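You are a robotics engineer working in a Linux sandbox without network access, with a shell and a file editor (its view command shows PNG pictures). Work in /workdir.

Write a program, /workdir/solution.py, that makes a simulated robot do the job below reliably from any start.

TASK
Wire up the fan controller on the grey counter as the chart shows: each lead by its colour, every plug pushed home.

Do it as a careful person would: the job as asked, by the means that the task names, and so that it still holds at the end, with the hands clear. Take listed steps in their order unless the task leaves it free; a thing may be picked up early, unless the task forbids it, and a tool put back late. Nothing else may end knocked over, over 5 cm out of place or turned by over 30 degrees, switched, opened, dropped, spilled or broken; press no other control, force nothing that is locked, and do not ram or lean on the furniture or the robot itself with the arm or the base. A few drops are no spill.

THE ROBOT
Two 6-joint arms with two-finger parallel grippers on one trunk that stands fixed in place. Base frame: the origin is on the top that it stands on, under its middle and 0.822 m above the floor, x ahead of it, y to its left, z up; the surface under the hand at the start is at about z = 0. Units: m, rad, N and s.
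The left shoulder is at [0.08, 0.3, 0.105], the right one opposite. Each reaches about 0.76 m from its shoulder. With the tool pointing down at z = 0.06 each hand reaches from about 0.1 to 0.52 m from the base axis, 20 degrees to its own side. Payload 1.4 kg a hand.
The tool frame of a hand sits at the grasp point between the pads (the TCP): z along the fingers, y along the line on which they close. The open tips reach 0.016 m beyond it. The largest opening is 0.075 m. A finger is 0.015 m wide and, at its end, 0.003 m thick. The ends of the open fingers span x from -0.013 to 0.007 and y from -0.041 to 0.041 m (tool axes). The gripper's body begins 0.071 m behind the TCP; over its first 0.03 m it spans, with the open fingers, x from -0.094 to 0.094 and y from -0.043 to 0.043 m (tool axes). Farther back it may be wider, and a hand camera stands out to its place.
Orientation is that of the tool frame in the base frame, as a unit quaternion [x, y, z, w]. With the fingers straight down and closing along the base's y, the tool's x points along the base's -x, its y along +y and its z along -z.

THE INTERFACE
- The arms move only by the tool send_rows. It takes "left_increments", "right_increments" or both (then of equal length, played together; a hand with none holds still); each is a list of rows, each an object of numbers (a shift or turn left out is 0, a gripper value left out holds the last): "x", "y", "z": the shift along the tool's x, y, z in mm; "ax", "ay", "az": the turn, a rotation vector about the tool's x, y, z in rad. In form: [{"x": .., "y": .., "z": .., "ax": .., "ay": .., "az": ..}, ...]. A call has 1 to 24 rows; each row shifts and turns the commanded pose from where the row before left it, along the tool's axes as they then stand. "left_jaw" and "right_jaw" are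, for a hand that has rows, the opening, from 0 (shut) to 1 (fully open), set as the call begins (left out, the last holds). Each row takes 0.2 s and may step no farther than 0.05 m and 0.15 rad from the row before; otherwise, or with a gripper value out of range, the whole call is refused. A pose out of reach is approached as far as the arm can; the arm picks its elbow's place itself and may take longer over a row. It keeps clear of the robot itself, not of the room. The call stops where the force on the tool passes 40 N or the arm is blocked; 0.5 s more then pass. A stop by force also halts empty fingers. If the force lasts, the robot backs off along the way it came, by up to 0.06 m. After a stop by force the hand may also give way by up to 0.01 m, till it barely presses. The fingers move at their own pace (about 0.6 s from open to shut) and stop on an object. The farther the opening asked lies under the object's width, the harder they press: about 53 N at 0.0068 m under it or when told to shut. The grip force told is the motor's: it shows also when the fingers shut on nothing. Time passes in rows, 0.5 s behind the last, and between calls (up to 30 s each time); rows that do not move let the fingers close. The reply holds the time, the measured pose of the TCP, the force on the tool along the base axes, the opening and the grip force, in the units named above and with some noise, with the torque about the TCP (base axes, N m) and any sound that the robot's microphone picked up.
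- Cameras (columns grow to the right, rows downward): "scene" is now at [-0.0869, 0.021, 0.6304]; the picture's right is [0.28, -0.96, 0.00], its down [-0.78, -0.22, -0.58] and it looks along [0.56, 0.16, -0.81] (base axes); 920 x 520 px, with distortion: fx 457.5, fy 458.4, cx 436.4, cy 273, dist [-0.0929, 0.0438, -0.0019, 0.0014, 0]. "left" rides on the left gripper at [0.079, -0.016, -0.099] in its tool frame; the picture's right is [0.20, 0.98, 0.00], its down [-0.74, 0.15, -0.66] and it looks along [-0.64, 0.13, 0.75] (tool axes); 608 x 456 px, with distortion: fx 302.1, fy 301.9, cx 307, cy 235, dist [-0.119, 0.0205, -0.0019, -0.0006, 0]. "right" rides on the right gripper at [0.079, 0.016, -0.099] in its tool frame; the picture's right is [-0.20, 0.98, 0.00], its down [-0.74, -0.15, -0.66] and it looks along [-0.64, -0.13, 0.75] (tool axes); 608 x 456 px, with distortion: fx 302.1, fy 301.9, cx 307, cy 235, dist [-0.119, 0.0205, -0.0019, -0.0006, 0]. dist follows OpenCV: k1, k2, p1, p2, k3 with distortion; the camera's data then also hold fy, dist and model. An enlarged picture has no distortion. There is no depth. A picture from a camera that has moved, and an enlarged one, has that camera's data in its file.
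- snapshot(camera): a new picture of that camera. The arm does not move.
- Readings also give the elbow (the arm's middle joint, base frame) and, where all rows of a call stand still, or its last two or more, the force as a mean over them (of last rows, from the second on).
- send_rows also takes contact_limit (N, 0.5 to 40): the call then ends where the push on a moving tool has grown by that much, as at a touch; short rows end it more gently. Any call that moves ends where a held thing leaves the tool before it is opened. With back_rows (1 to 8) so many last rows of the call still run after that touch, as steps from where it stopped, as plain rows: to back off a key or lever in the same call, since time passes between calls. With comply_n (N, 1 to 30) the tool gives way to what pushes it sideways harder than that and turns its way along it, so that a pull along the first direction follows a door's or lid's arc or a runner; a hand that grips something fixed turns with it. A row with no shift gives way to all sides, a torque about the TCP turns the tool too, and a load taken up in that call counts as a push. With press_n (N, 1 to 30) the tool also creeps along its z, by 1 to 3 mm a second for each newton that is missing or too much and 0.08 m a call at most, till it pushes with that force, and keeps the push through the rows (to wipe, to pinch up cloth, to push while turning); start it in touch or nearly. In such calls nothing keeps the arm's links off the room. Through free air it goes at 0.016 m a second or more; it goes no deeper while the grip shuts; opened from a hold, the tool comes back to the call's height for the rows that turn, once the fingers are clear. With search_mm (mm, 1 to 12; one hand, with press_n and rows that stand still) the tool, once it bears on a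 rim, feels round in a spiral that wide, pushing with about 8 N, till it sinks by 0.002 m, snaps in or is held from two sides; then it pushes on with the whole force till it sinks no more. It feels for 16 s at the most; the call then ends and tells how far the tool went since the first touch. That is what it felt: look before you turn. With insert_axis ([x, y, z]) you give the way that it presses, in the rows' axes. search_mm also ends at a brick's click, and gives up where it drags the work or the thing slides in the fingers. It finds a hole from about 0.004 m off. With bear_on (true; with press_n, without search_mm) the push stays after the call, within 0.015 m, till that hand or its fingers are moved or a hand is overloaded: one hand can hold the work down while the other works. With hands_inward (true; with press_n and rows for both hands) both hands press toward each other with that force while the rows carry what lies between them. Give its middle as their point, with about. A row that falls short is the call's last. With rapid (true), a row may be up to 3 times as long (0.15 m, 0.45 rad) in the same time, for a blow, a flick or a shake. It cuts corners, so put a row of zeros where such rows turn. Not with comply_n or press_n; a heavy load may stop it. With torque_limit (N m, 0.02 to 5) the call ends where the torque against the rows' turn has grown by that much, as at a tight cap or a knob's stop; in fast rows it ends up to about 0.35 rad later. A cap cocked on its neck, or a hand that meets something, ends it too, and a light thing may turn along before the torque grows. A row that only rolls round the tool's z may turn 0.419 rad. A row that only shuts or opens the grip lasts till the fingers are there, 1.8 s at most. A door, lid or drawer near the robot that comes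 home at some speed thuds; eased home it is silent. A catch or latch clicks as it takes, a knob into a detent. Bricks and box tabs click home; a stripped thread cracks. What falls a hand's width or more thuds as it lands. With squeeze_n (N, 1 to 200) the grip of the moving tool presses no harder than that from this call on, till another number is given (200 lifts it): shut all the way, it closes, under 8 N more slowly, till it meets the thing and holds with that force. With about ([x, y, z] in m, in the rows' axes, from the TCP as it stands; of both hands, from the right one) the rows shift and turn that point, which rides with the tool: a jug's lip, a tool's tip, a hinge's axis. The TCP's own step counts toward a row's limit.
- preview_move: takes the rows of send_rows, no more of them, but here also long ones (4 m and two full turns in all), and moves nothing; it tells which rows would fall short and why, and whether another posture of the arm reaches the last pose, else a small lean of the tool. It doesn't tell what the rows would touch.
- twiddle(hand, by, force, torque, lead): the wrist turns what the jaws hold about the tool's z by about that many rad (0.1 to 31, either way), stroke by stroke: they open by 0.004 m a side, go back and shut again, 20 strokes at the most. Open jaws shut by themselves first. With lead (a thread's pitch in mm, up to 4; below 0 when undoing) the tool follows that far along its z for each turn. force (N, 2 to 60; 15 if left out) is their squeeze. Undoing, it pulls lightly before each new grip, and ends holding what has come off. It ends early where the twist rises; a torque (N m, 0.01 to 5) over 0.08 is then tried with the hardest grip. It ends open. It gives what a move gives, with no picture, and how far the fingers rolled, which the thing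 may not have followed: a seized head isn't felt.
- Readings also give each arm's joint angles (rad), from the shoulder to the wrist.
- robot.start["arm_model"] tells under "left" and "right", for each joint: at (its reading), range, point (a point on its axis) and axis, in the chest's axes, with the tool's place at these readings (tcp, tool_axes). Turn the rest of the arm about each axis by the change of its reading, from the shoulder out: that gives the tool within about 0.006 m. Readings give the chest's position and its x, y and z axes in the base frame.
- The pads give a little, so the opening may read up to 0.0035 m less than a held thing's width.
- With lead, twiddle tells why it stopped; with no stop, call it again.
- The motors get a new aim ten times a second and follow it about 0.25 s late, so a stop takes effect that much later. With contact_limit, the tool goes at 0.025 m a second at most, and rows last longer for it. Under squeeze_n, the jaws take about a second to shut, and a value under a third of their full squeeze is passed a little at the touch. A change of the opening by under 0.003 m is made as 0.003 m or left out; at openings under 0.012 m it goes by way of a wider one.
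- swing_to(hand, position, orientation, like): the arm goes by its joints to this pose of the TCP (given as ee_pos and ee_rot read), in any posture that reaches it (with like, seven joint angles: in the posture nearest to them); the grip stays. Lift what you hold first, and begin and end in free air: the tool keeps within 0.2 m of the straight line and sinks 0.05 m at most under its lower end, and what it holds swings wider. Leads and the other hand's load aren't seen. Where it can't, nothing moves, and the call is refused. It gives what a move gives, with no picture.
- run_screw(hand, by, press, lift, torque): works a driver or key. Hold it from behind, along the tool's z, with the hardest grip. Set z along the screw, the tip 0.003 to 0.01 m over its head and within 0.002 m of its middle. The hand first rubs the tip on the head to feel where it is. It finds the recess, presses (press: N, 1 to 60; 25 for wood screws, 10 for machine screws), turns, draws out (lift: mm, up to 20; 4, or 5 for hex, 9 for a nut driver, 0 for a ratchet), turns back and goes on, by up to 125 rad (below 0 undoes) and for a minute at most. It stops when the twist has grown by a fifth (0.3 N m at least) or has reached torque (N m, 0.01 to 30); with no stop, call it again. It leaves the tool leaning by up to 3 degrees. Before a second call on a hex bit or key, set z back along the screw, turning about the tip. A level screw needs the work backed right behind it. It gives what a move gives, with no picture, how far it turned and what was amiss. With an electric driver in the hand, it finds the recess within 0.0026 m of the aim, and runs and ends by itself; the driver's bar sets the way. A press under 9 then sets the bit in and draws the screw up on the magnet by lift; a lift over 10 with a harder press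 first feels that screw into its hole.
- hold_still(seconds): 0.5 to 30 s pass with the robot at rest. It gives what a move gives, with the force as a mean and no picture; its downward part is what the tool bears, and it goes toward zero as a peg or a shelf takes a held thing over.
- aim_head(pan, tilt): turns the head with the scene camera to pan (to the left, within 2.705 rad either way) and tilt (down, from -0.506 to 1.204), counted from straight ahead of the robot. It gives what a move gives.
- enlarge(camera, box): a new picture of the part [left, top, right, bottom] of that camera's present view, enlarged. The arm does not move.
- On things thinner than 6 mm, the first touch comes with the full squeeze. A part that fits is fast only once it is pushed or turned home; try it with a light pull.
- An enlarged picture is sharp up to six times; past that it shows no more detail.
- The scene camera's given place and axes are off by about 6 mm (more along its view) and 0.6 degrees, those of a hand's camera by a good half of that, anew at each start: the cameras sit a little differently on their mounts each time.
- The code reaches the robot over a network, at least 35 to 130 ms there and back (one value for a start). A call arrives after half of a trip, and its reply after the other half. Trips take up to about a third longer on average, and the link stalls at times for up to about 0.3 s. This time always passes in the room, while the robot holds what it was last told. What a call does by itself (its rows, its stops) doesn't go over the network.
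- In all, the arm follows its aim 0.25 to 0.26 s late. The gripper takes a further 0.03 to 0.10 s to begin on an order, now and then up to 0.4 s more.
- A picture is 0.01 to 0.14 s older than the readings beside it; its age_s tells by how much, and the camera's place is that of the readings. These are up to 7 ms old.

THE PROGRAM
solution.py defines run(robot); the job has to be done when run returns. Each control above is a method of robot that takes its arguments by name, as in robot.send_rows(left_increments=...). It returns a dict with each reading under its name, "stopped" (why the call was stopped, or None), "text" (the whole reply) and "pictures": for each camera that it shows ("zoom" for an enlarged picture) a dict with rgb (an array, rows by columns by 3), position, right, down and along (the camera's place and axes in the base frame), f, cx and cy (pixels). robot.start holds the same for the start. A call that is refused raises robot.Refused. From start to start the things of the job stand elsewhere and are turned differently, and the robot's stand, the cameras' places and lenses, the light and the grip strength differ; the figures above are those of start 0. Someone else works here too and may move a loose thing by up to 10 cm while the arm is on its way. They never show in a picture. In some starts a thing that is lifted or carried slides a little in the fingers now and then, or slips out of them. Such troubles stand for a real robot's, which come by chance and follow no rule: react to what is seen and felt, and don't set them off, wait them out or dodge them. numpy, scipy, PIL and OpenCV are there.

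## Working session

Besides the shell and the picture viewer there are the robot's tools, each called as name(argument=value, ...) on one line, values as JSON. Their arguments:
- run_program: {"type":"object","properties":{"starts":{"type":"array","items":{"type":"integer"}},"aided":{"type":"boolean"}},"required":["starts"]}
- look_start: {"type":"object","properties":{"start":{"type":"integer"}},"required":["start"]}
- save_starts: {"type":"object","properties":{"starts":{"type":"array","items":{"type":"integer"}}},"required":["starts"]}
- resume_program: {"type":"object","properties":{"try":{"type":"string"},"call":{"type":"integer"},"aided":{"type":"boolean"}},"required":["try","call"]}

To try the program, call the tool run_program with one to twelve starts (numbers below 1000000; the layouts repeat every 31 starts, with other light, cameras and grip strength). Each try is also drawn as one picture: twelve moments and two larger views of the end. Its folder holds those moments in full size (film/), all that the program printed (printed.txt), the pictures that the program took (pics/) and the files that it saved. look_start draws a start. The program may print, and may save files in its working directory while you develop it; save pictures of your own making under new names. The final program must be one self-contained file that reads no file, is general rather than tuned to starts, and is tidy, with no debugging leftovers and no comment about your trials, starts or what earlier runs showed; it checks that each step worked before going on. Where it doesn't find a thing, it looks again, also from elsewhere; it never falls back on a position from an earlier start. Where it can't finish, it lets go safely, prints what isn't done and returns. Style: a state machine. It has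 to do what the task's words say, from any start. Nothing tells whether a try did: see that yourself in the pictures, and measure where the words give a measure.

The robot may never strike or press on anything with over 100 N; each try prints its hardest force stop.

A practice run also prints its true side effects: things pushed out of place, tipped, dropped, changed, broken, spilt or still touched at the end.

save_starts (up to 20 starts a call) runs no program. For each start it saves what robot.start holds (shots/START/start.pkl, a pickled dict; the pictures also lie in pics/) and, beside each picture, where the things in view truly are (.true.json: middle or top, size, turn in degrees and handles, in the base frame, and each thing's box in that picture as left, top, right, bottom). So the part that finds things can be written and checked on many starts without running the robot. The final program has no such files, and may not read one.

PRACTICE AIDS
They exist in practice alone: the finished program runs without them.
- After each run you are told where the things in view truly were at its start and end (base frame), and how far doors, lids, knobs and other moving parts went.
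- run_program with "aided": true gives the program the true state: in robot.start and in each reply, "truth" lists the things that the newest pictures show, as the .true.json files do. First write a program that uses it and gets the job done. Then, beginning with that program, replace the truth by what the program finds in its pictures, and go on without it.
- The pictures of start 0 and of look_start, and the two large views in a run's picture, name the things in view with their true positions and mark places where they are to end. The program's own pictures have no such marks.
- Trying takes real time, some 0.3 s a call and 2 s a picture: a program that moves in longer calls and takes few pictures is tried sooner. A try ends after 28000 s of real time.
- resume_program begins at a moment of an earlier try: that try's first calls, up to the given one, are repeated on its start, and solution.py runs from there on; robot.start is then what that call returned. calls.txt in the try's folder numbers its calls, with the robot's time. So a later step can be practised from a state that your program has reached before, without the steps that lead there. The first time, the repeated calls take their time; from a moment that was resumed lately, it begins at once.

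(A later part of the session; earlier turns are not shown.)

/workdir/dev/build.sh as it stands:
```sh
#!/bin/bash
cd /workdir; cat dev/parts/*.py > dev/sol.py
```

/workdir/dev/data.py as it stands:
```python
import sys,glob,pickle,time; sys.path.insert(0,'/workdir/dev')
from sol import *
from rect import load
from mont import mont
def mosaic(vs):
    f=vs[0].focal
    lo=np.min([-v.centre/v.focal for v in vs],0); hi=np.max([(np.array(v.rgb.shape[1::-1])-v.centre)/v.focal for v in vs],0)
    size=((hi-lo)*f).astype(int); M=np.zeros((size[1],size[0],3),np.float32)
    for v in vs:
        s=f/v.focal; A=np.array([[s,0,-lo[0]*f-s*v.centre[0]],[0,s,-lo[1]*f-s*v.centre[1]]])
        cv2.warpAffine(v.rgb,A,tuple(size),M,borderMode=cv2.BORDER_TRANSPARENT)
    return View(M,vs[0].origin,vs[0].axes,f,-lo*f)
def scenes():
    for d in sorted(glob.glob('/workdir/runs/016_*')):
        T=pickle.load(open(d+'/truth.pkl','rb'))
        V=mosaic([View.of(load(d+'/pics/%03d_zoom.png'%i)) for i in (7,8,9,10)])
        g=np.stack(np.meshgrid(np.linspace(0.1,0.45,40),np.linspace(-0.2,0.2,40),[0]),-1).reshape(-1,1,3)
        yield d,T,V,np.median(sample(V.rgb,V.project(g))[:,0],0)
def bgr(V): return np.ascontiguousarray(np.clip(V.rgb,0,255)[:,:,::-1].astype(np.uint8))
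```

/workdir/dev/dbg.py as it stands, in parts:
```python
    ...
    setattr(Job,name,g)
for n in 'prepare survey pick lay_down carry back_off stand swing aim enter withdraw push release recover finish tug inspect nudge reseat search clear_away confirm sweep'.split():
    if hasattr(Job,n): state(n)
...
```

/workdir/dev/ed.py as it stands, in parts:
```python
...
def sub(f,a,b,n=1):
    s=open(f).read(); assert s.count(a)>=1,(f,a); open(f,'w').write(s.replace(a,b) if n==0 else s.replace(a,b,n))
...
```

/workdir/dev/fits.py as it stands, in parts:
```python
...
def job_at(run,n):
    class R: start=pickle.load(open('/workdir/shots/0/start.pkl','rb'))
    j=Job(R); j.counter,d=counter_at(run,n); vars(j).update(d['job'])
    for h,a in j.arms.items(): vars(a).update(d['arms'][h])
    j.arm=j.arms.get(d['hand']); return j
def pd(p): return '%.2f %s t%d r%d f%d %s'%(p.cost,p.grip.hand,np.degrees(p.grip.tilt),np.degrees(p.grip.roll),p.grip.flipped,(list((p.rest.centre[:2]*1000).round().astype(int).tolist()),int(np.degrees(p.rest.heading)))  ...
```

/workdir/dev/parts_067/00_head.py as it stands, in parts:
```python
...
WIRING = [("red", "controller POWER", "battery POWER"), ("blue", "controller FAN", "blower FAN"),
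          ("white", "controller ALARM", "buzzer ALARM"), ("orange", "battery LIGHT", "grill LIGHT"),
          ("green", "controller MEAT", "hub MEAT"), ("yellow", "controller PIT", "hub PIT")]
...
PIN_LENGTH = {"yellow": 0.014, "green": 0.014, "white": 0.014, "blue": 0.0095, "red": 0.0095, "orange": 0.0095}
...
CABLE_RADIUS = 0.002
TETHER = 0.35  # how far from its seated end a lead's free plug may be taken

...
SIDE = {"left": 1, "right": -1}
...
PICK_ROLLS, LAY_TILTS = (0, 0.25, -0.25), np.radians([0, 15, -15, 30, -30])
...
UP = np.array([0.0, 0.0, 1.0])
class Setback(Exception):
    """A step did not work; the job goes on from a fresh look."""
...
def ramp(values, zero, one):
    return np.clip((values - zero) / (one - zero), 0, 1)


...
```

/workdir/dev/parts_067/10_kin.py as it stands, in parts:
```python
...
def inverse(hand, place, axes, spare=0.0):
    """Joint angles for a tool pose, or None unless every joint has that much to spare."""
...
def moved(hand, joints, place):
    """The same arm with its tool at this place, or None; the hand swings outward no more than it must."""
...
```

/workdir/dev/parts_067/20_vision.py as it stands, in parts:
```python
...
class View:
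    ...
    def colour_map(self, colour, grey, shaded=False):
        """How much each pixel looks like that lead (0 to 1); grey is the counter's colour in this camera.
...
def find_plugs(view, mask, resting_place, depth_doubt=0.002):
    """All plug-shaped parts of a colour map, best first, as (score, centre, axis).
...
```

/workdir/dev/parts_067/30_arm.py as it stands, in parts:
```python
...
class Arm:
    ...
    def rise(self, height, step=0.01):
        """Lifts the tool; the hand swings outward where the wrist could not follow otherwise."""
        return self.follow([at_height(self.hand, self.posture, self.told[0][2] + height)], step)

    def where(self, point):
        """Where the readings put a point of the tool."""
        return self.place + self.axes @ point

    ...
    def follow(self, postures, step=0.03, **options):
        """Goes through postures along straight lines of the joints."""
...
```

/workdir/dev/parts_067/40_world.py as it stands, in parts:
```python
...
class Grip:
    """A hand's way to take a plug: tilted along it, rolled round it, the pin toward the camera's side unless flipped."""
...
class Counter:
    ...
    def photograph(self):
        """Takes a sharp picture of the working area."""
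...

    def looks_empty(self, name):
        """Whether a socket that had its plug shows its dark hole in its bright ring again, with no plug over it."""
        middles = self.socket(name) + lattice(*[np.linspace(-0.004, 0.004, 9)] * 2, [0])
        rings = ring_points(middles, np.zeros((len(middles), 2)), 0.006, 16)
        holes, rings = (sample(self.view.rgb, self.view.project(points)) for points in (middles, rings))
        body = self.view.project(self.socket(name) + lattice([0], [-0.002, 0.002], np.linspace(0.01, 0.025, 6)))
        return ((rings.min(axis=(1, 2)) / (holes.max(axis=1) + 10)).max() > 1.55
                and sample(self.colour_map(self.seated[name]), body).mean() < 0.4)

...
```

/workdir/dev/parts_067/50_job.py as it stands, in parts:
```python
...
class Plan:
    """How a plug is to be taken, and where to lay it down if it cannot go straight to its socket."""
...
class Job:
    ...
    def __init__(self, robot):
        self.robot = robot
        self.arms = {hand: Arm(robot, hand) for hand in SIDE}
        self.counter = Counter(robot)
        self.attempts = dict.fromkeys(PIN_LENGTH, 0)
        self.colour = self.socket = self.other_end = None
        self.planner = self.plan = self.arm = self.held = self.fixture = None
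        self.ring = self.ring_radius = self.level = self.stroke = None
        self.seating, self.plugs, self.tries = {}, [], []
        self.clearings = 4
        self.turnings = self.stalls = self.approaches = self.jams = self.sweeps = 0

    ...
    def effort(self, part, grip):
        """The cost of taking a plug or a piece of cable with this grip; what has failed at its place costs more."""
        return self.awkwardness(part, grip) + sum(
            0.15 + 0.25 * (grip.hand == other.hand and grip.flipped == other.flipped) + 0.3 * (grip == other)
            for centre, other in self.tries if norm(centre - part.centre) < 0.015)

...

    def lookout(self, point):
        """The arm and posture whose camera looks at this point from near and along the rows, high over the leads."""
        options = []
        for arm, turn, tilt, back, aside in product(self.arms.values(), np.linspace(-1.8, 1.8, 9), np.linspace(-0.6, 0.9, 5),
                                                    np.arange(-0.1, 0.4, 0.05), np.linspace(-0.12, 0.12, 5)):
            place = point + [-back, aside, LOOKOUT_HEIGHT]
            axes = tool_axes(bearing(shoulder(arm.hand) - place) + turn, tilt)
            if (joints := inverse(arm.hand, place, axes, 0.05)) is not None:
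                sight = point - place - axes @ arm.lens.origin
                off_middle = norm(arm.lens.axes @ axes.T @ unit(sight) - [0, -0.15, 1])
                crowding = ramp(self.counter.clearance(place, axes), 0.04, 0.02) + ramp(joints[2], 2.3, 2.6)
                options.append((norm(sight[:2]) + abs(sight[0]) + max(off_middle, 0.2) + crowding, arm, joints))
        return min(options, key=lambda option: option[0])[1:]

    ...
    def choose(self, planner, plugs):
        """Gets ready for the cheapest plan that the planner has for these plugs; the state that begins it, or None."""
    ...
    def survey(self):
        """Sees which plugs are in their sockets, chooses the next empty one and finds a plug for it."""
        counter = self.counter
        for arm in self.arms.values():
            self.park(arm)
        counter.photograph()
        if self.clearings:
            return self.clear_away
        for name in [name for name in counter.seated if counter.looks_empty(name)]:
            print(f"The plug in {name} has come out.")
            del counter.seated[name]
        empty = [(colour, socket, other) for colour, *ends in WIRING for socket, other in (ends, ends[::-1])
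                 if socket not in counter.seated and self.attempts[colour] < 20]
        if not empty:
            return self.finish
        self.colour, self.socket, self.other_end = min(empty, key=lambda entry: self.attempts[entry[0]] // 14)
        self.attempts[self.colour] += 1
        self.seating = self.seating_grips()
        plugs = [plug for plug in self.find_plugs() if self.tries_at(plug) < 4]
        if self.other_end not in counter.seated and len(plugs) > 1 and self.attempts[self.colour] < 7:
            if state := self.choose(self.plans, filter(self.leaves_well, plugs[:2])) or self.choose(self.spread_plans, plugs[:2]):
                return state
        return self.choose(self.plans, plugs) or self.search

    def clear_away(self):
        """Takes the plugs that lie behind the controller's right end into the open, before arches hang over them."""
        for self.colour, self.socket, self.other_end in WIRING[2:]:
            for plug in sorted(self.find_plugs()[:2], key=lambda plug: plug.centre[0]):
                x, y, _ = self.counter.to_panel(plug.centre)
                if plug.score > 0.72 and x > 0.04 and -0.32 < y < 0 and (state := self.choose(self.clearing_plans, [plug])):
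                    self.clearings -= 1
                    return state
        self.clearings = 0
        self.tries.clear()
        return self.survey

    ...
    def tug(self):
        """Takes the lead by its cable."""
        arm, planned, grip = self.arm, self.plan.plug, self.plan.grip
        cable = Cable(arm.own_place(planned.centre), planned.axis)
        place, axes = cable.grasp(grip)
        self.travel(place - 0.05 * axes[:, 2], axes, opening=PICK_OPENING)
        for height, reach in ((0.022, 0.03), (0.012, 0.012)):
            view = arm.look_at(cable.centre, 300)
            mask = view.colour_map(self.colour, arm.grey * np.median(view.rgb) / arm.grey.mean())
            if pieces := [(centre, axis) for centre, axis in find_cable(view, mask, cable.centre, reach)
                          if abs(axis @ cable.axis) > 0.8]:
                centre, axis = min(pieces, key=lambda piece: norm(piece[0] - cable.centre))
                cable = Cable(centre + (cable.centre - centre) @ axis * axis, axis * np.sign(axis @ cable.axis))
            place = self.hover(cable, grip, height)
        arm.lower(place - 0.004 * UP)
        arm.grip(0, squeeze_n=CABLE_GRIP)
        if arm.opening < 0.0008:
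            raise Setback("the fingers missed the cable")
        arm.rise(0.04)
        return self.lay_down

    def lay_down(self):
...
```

View /workdir/view/m0.png

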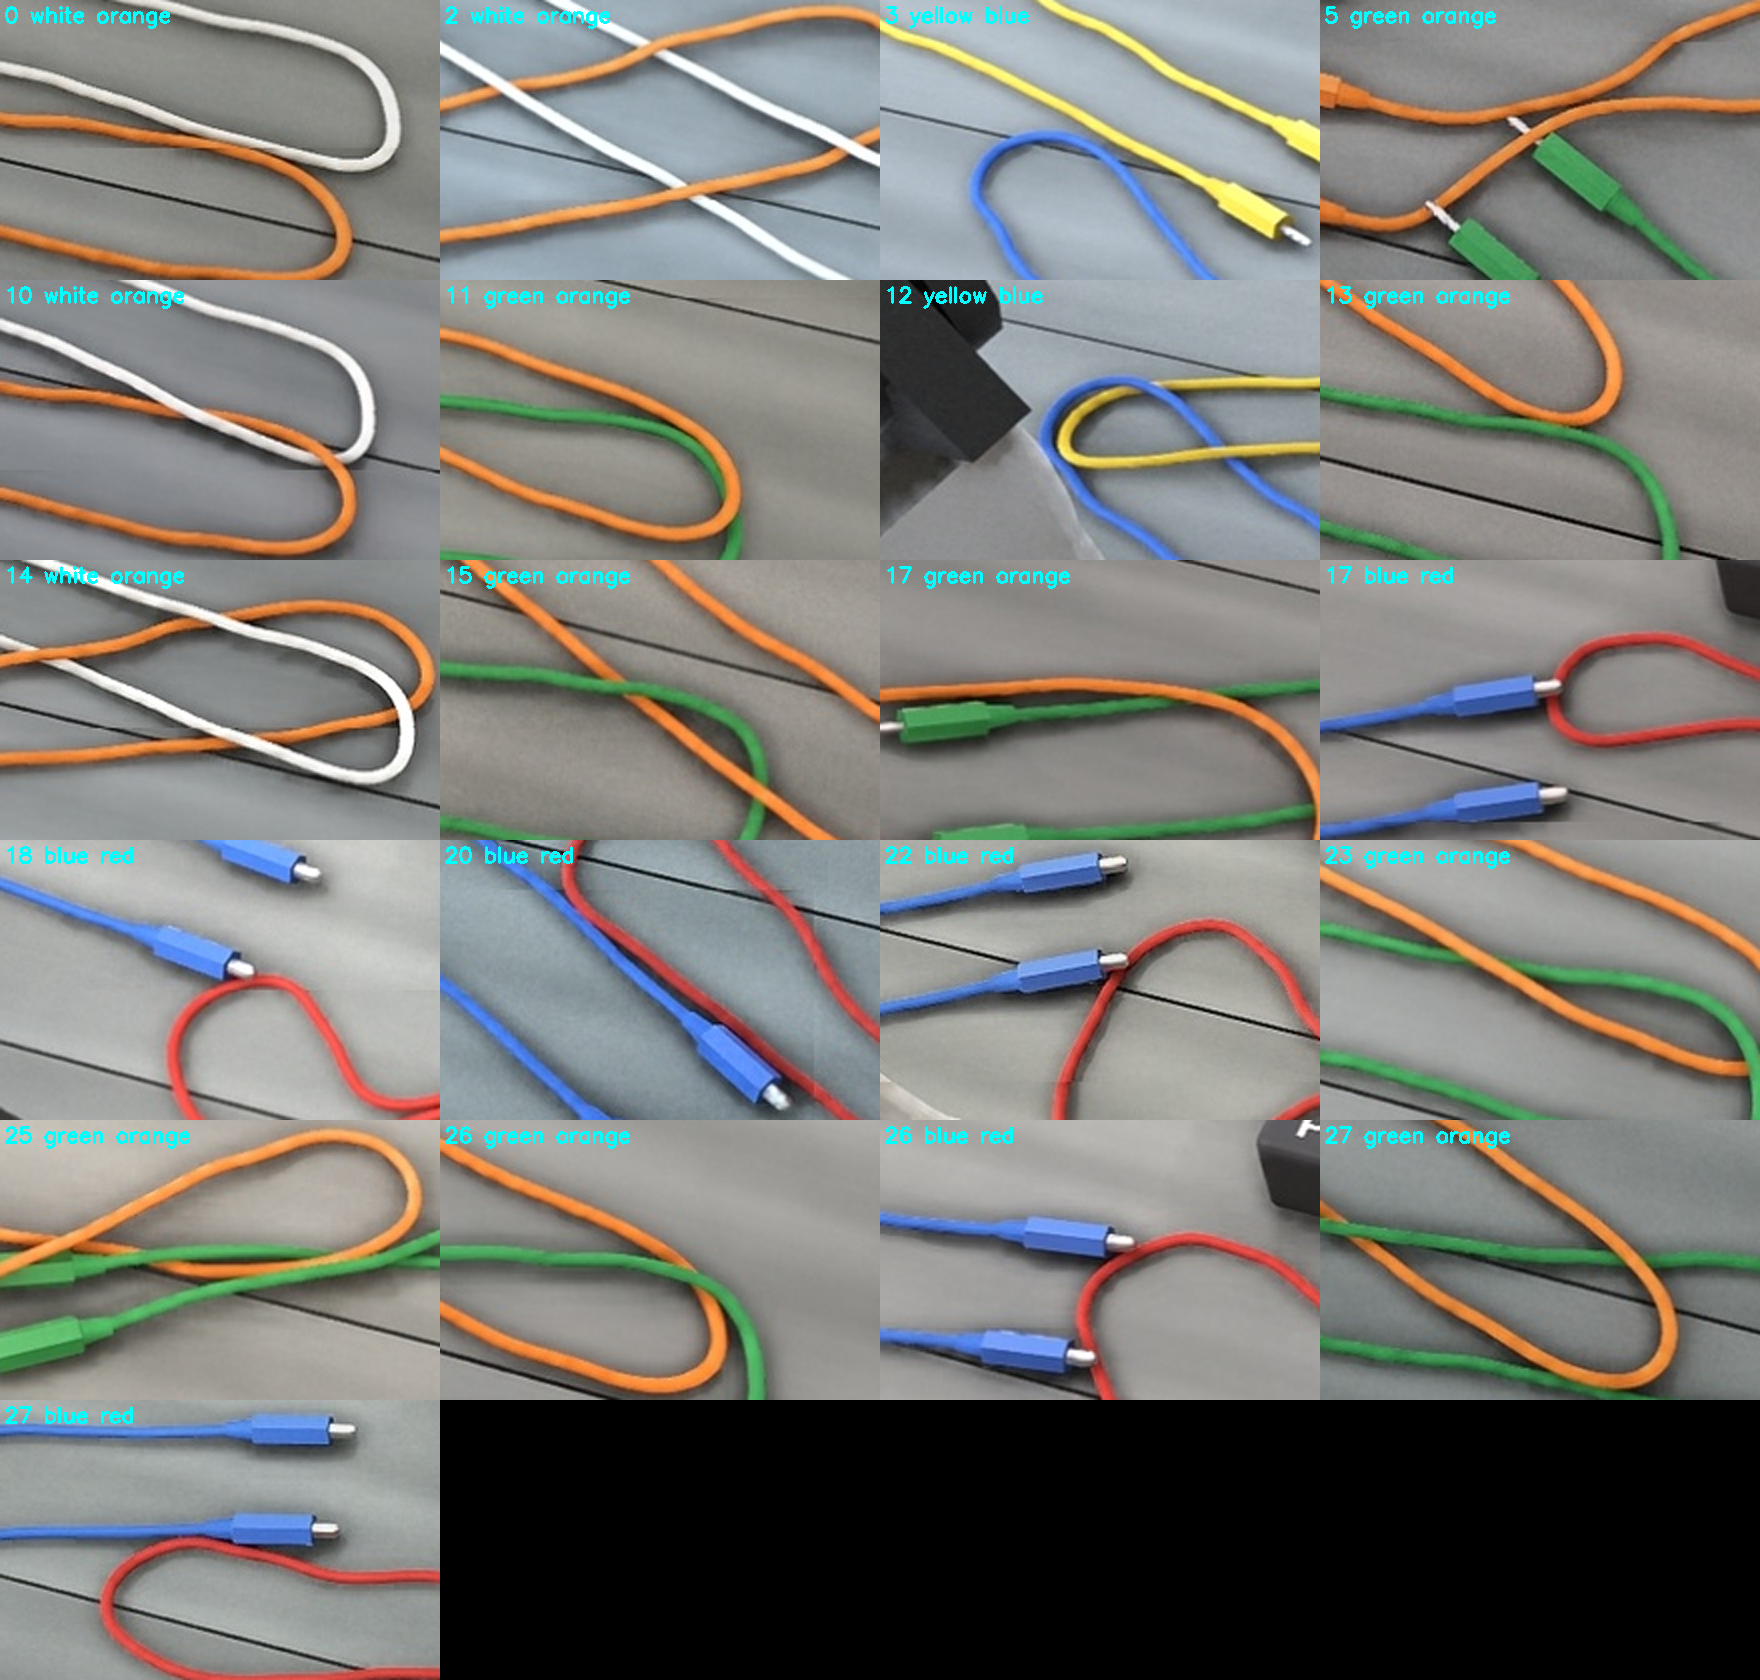

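```bash
cd /workdir && for r in runs/06[4-7]_start*; do sh dev/sum.sh $(basename $r) | grep TUG | sed "s/^/$(basename $r) /"; done | cut -c1-120; grep -h "squeeze_n': 20," runs/06[4-7]_start*/log.txt | cut -c1-140; cat dev/ed.py | head -20
```

```text
065_start115 179 red bat.POW L (449,89) c3.10 t-14 ->(359,1)@8 TUG !fingers missed cable
065_start115 222 red bat.POW L (405,71) c3.09 t0 ->(302,65)@2 TUG !fingers missed cable
065_start115 254 red bat.POW L (425,58) c3.95 t-14 ->(330,8)@8 TUG
065_start115 359 red bat.POW L (405,53) c2.42 t0 ->(318,67)@2 TUG
065_start115 1611 red bat.POW L (420,52) c2.39 t14 ->(311,9)@3 TUG
066_start129 1667 ora bat.LIG R (444,-124) c1.89 t-14 ->(396,2)@5 TUG !fingers missed cable
066_start135 434 blu blo.FAN L (213,207) c2.13 t14 ->(181,5)@7 TUG
066_start135 1484 ora gri.LIG L (452,139) c3.83 t-14 ->(364,-99)@2 TUG !fingers missed cable
066_start135 2017 ora gri.LIG L (454,112) c3.66 t-14 ->(275,-100)@-165 TUG [stop2030] !arm was stopped on its way
066_start139 1282 ora bat.LIG L (320,344) c1.92 t14 F ->(175,-25)@-120 TUG
066_start149 1912 red con.POW L (401,70) c2.30 t14 ->(350,-100)@-120 TUG
067_start160 165 red con.POW L (265,186) c1.89 t-14 ->(297,9)@8 TUG
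067_start165 627 whi buz.ALA L (472,279) c3.35 t14 F ->(258,8)@8 TUG !fingers missed cable
067_start165 665 whi buz.ALA L (495,238) c3.28 t-14 ->(286,4)@1 TUG
067_start169 637 blu blo.FAN L (450,134) c1.87 t-14 ->(322,2)@4 TUG
067_start169 895 whi buz.ALA L (269,2) c2.45 t14 ->(226,6)@3 TUG
067_start169 1185 ora bat.LIG L (268,-7) c2.73 t0 ->(197,4)@4 TUG
067_start173 604 blu con.FAN L (262,269) c2.05 t14 F ->(294,7)@9 TUG
067_start178 405 blu blo.FAN L (245,340) c2.20 t0 ->(315,3)@9 TUG
067_start178 1437 gre hub.MEA L (432,48) c4.49 t-14 ->(317,4)@4 TUG
067_start178 1965 gre hub.MEA L (218,303) c2.57 t14 F ->(286,2)@6 TUG
067_start178 2027 gre hub.MEA L (279,480) c1.62 t0 F ->(225,425)@135 TUG !fingers missed cable
067_start180 1718 yel hub.PIT L (381,452) c1.81 t-14 ->(249,6)@2 TUG
067_start180 1749 yel hub.PIT L (363,395) c2.39 t-14 F ->(316,3)@9 TUG
067_start181 1392 yel hub.PIT L (213,292) c2.31 t14 F ->(244,4)@9 TUG [stop1396] !fingers missed cable
 190  290  352      . send_ l 4 {'squeeze_n': 20, 'left_jaw': 0.0} p [450.1  91.9  16.5] F [-0.3 -0.6  7.1] w 0.0 
 233  358  422      . send_ l 4 {'squeeze_n': 20, 'left_jaw': 0.0} p [407.5  72.3  16.5] F [-2.   0.7  7.6] w 0.0 
 265  421  474      . send_ l 4 {'squeeze_n': 20, 'left_jaw': 0.0} p [420.6  55.3  17.5] F [-1.4  2.9  6.6] w 2.7 
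 369  630  649      . send_ l 4 {'squeeze_n': 20, 'left_jaw': 0.0} p [406.1  50.1  16.2] F [-0.4  0.3  0.2] w 3.0 
1623 2388 2204      . send_ l 4 {'squeeze_n': 20, 'left_jaw': 0.0} p [411.5  56.8  18.9] F [-4.2  0.6  8.3] w 2.7 
1677 2460 2401      . send_ r 4 {'squeeze_n': 20, 'right_jaw': 0.0} p [ 442.7 -131.3   15.3] F [-2.5 -2.  11.6] w 0.0 
 446  599  857      . send_ l 4 {'squeeze_n': 20, 'left_jaw': 0.0} p [217.4 204.4  14.9] F [-1.5 -1.1  5.7] w 2.6 
1495 1957 2291      . send_ l 4 {'squeeze_n': 20, 'left_jaw': 0.0} p [444.1 140.7  19.6] F [-2.  -0.3  5.3] w 0.0 
2028 2739 2897      . send_ l 4 {'squeeze_n': 20, 'left_jaw': 0.0} p [450.9 116.   20.8] F [-2.3  1.3  6.3] w 4.9 
1292 1698 1868      . send_ l 4 {'squeeze_n': 20, 'left_jaw': 0.0} p [318.7 344.7  16. ] F [2.1 2.2 6.8] w 3.0 
1925 2732 2963      . send_ l 4 {'squeeze_n': 20, 'left_jaw': 0.0} p [419.9  79.9  14.1] F [ 0.4 -0.5  0.7] w 3.4 
 176  223  266      . send_ l 4 {'squeeze_n': 20, 'left_jaw': 0.0} p [246.  188.2  17.5] F [-3.2  0.2 17.4] w 3.2 
 638  871  947      . send_ l 4 {'squeeze_n': 20, 'left_jaw': 0.0} p [457.8 284.3  20.6] F [-1.4  0.5  7.3] w 0.0 
 677  946 1049      . send_ l 4 {'squeeze_n': 20, 'left_jaw': 0.0} p [463.2 238.6  16.3] F [ 0.   0.5 10.1] w 3.0 
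 648  874  928      . send_ l 4 {'squeeze_n': 20, 'left_jaw': 0.0} p [459.2 138.8  16. ] F [-1.3  1.7  7.1] w 3.1 
 904 1226 1321      . send_ l 4 {'squeeze_n': 20, 'left_jaw': 0.0} p [280.4   3.9  24.9] F [-1.4 -1.5  3.1] w 3.0 
1195 1624 1753      . send_ l 4 {'squeeze_n': 20, 'left_jaw': 0.0} p [279.2  -9.   19.1] F [-0.1 -1.1  6. ] w 2.7 
 614  851  897      . send_ l 4 {'squeeze_n': 20, 'left_jaw': 0.0} p [277.9 276.9  19.9] F [-1.6  0.   2. ] w 2.9 
 415  588  606      . send_ l 4 {'squeeze_n': 20, 'left_jaw': 0.0} p [229.6 330.3  14.3] F [ 1.7 -0.1 14. ] w 3.0 
1449 2060 2139      . send_ l 4 {'squeeze_n': 20, 'left_jaw': 0.0} p [401.1  44.3  17.4] F [-0.4  1.1  7.6] w 6.4 
1977 2854 3039      . send_ l 4 {'squeeze_n': 20, 'left_jaw': 0.0} p [200.5 295.5  16.9] F [ 1.2 -0.1  4.4] w 3.0 
2037 2952 3119      . send_ l 4 {'squeeze_n': 20, 'left_jaw': 0.0} p [276.8 477.8  18. ] F [ 1.5  1.6 12.9] w 0.0 
1729 2280 2506      . send_ l 4 {'squeeze_n': 20, 'left_jaw': 0.0} p [375.5 432.3  13.9] F [-0.4 -0.5  8. ] w 3.4 
1760 2324 2546      . send_ l 4 {'squeeze_n': 20, 'left_jaw': 0.0} p [362.6 387.8  13.1] F [-1.3  0.7  8.6] w 2.9 
1401 1920 2038      . send_ l 4 {'squeeze_n': 20, 'left_jaw': 0.0} p [209.2 276.5  26.8] F [ 1.2 -0.1  6.3] w 0.0 ['stopped in row 2 (left h
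H,K,V,A,W,J=['/workdir/dev/parts/'+n for n in ('00_head.py','10_kin.py','20_vision.py','30_arm.py','40_world.py','50_job.py')]; D='/workdir/dev/dbg.py'
def sub(f,a,b,n=1):
    s=open(f).read(); assert s.count(a)>=1,(f,a); open(f,'w').write(s.replace(a,b) if n==0 else s.replace(a,b,n))
def between(f,a,b,new):
    s=open(f).read(); i=s.index(a); j=s.index(b,i); open(f,'w').write(s[:i]+new+s[j:])
```

```bash
cd /workdir && python - <<'E'
import sys; sys.path.insert(0,'dev')
from ed import *
sub(H,'''TETHER = 0.35''','''LEAD_LENGTH = 0.53  # from tip to tip
TETHER = 0.35''')
sub(W,'''    def looks_empty(self, name):''','''    def strands(self, colour, least):
        """Numbers the connected parts of a lead in the scene picture, where they have at least that many pixels."""
        solid = cv2.morphologyEx((self.colour_map(colour) > 0.5).astype(np.uint8), cv2.MORPH_OPEN, np.ones((3, 3)))
        _, labels, stats, _ = cv2.connectedComponentsWithStats(solid)
        return (labels * (stats[labels, cv2.CC_STAT_AREA] > least)).astype(np.float32)

    def covered(self, colour, others):
        """Whether one of these other leads lies over this one, and so parts it in the picture."""
        labels, near = self.strands(colour, 40), cv2.getStructuringElement(cv2.MORPH_ELLIPSE, (15, 15))
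        gaps = cv2.dilate(labels, near) > cv2.erode(np.where(labels, labels, np.inf), near)
        return any(np.count_nonzero(self.strands(other, 400)[gaps]) > 12 for other in others)

    def looks_empty(self, name):''')
sub(J,'''    def lookout(self, point):''','''    def hoist_plans(self, plug):
        """Ways to take the lead by the middle of its cable, clear of the other leads."""
        clutter = self.counter.clutter([colour for colour in PIN_LENGTH if colour != self.colour])
        return [Plan(cost + effort, cable, grip, cable) for cable in self.counter.cable(self.colour)
                if (cost := 15 * (0.23 - self.shorter_end(cable)) + 2 * ramp(clutter(cable.centre[None])[0], 0.025, 0.005)) < 2.5
                for hand, tilt, flipped in product(SIDE, LAY_TILTS, (False, True))
                if (effort := self.effort(cable, grip := Grip(hand, tilt, 0, flipped)) + abs(tilt)) < np.inf]

    def shorter_end(self, cable):
        """How far a piece of the lead's cable is from its nearer plug."""
        return min(norm(cable.centre - plug.centre) for plug in self.plugs[:2])

    def lookout(self, point):''')
sub(J,'''        counter.photograph()
        if self.clearings:
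            return self.clear_away
''','''        counter.photograph()
        if state := self.untangle():
            return state
        if self.clearings:
            return self.clear_away
''')
sub(J,'''    def clear_away(self):''','''    def untangle(self):
        """Gets ready to hoist a loose lead that lies under one that is to be wired after it; else None."""
        seated = list(self.counter.seated.values())
        if any(seated.count(colour) == 1 for colour in seated):
            return None
        loose = [lead for lead in WIRING[::-1] if lead[0] not in seated]
        for index, (self.colour, self.socket, self.other_end) in enumerate(loose):
            if (self.hoistings[self.colour] < 3 and self.counter.covered(self.colour, [colour for colour, *_ in loose[:index]])
                    and self.find_plugs() and (state := self.choose(self.hoist_plans, self.plugs[:1]))):
                self.hoistings[self.colour] += 1
                return state
        return None

    def clear_away(self):''')
sub(J,'''        self.attempts = dict.fromkeys(PIN_LENGTH, 0)
''','''        self.attempts, self.hoistings = dict.fromkeys(PIN_LENGTH, 0), dict.fromkeys(PIN_LENGTH, 0)
''')
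sub(J,'''        if arm.opening < 0.0008:
            raise Setback("the fingers missed the cable")
        arm.rise(0.04)
        return self.lay_down
''','''        if not 0.0008 < arm.opening < 0.0045:
            raise Setback("the fingers missed the cable, or took another with it")
        arm.rise(0.04)
        return self.hoist if self.planner == self.hoist_plans else self.lay_down

    def hoist(self):
        """Lifts the lead by its middle till other leads have slid off its ends, and lays it out again on top of them."""
        arm, cable = self.arm, self.plan.plug
        start, (place, axes) = arm.posture, arm.told
        up = (LEAD_LENGTH - 0.05 - self.shorter_end(cable)) * UP
        out = 0.9 * (np.mean([plug.centre for plug in self.plugs[:2]], axis=0) - cable.centre)
        for way in ([(0, 0.33), (0, 0.67), (0, 1)], [(0.5, 1), (1, 1), (0.9, 0.75), (0.55, 0.55), (0.2, 0.3)]):
            goals = [place + across * out + rise * up for across, rise in way]
            postures = [inverse(arm.hand, goal, axes, 0.05) for goal in goals]
            postures = [moved(arm.hand, start, goal) if joints is None else joints for goal, joints in zip(goals, postures)]
            arm.follow([joints for joints in postures if joints is not None], step=0.015, rest=4)
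        return self.lay_down
''')
sub(D,"search clear_away confirm sweep'","search clear_away confirm sweep hoist'")
E
sh dev/build.sh; cat > /tmp/q44.py <<'E'
import sys; sys.path.insert(0,'/workdir/dev')
from fits import *
import re,collections,os,itertools,time
by={}
for r in sorted(glob.glob('/workdir/runs/*_start*')):
    s=int(r.split('start')[-1])
    if os.path.exists(r+'/st/view20.pkl') or glob.glob(r+'/st/view1?.pkl'): by[s%31]=os.path.basename(r)
for k in sorted(by):
    run=by[k]; ns=sorted(int(f[:-4]) for f in os.listdir(f'/workdir/runs/{run}/st') if f[0]!='v')
    j=job_at(run,[n for n in ns if n>=20][0]); j.tries=[]; c=j.counter
    t=time.time(); out=[]
    order=[w[0] for w in WIRING]
    for i,col in enumerate(order):
        for o in order[i+1:]:
            if c.covered(col,[o]):
                j.colour=col; j.find_plugs(); ps=j.hoist_plans(None) if j.plugs else []
                p=min(ps,key=lambda p:p.cost) if ps else None
                out.append((col,o,len(j.plugs),p and (pd(p),round(j.shorter_end(p.plug),3))))
    print(k,run,out,round(time.time()-t,1))
E
python /tmp/q44.py
```

```text
0 065_start124 [] 1.5
1 059_start1 [] 1.5
2 067_start157 [('white', 'orange', 2, ('-5.24 left t29 r0 f1 ([64, 429], 72)', np.float64(0.614)))] 3.1
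3 066_start127 [] 1.4
4 065_start97 [('orange', 'yellow', 2, ('0.02 right t0 r0 f1 ([328, -248], 12)', np.float64(0.229)))] 4.3
5 067_start160 [] 1.5
6 066_start130 [] 1.4
7 059_start7 [] 1.2
8 066_start132 [] 1.7
9 059_start9 [] 1.5
10 067_start165 [] 1.5
11 067_start166 [('orange', 'yellow', 2, ('0.91 right t0 r0 f0 ([280, -236], 84)', np.float64(0.174)))] 4.8
12 067_start167 [('blue', 'yellow', 3, ('1.36 left t0 r0 f1 ([266, 618], 72)', np.float64(0.139)))] 4.1
13 066_start137 [] 1.3
14 067_start169 [] 1.6
15 067_start170 [('orange', 'green', 2, ('0.31 right t0 r0 f0 ([174, -218], 168)', np.float64(0.228)))] 3.4
17 066_start141 [] 0.8
18 067_start173 [] 0.9
20 065_start113 [] 0.9
22 066_start146 [] 1.0
23 067_start178 [('orange', 'green', 2, ('0.51 right t0 r0 f1 ([249, -297], 59)', np.float64(0.208)))] 2.9
25 067_start180 [] 1.1
26 067_start181 [('orange', 'green', 2, ('1.15 right t0 r0 f1 ([234, -217], 72)', np.float64(0.153)))] 3.6
27 067_start182 [('orange', 'green', 2, ('1.15 right t0 r0 f1 ([258, -202], 59)', np.float64(0.153)))] 4.0
```

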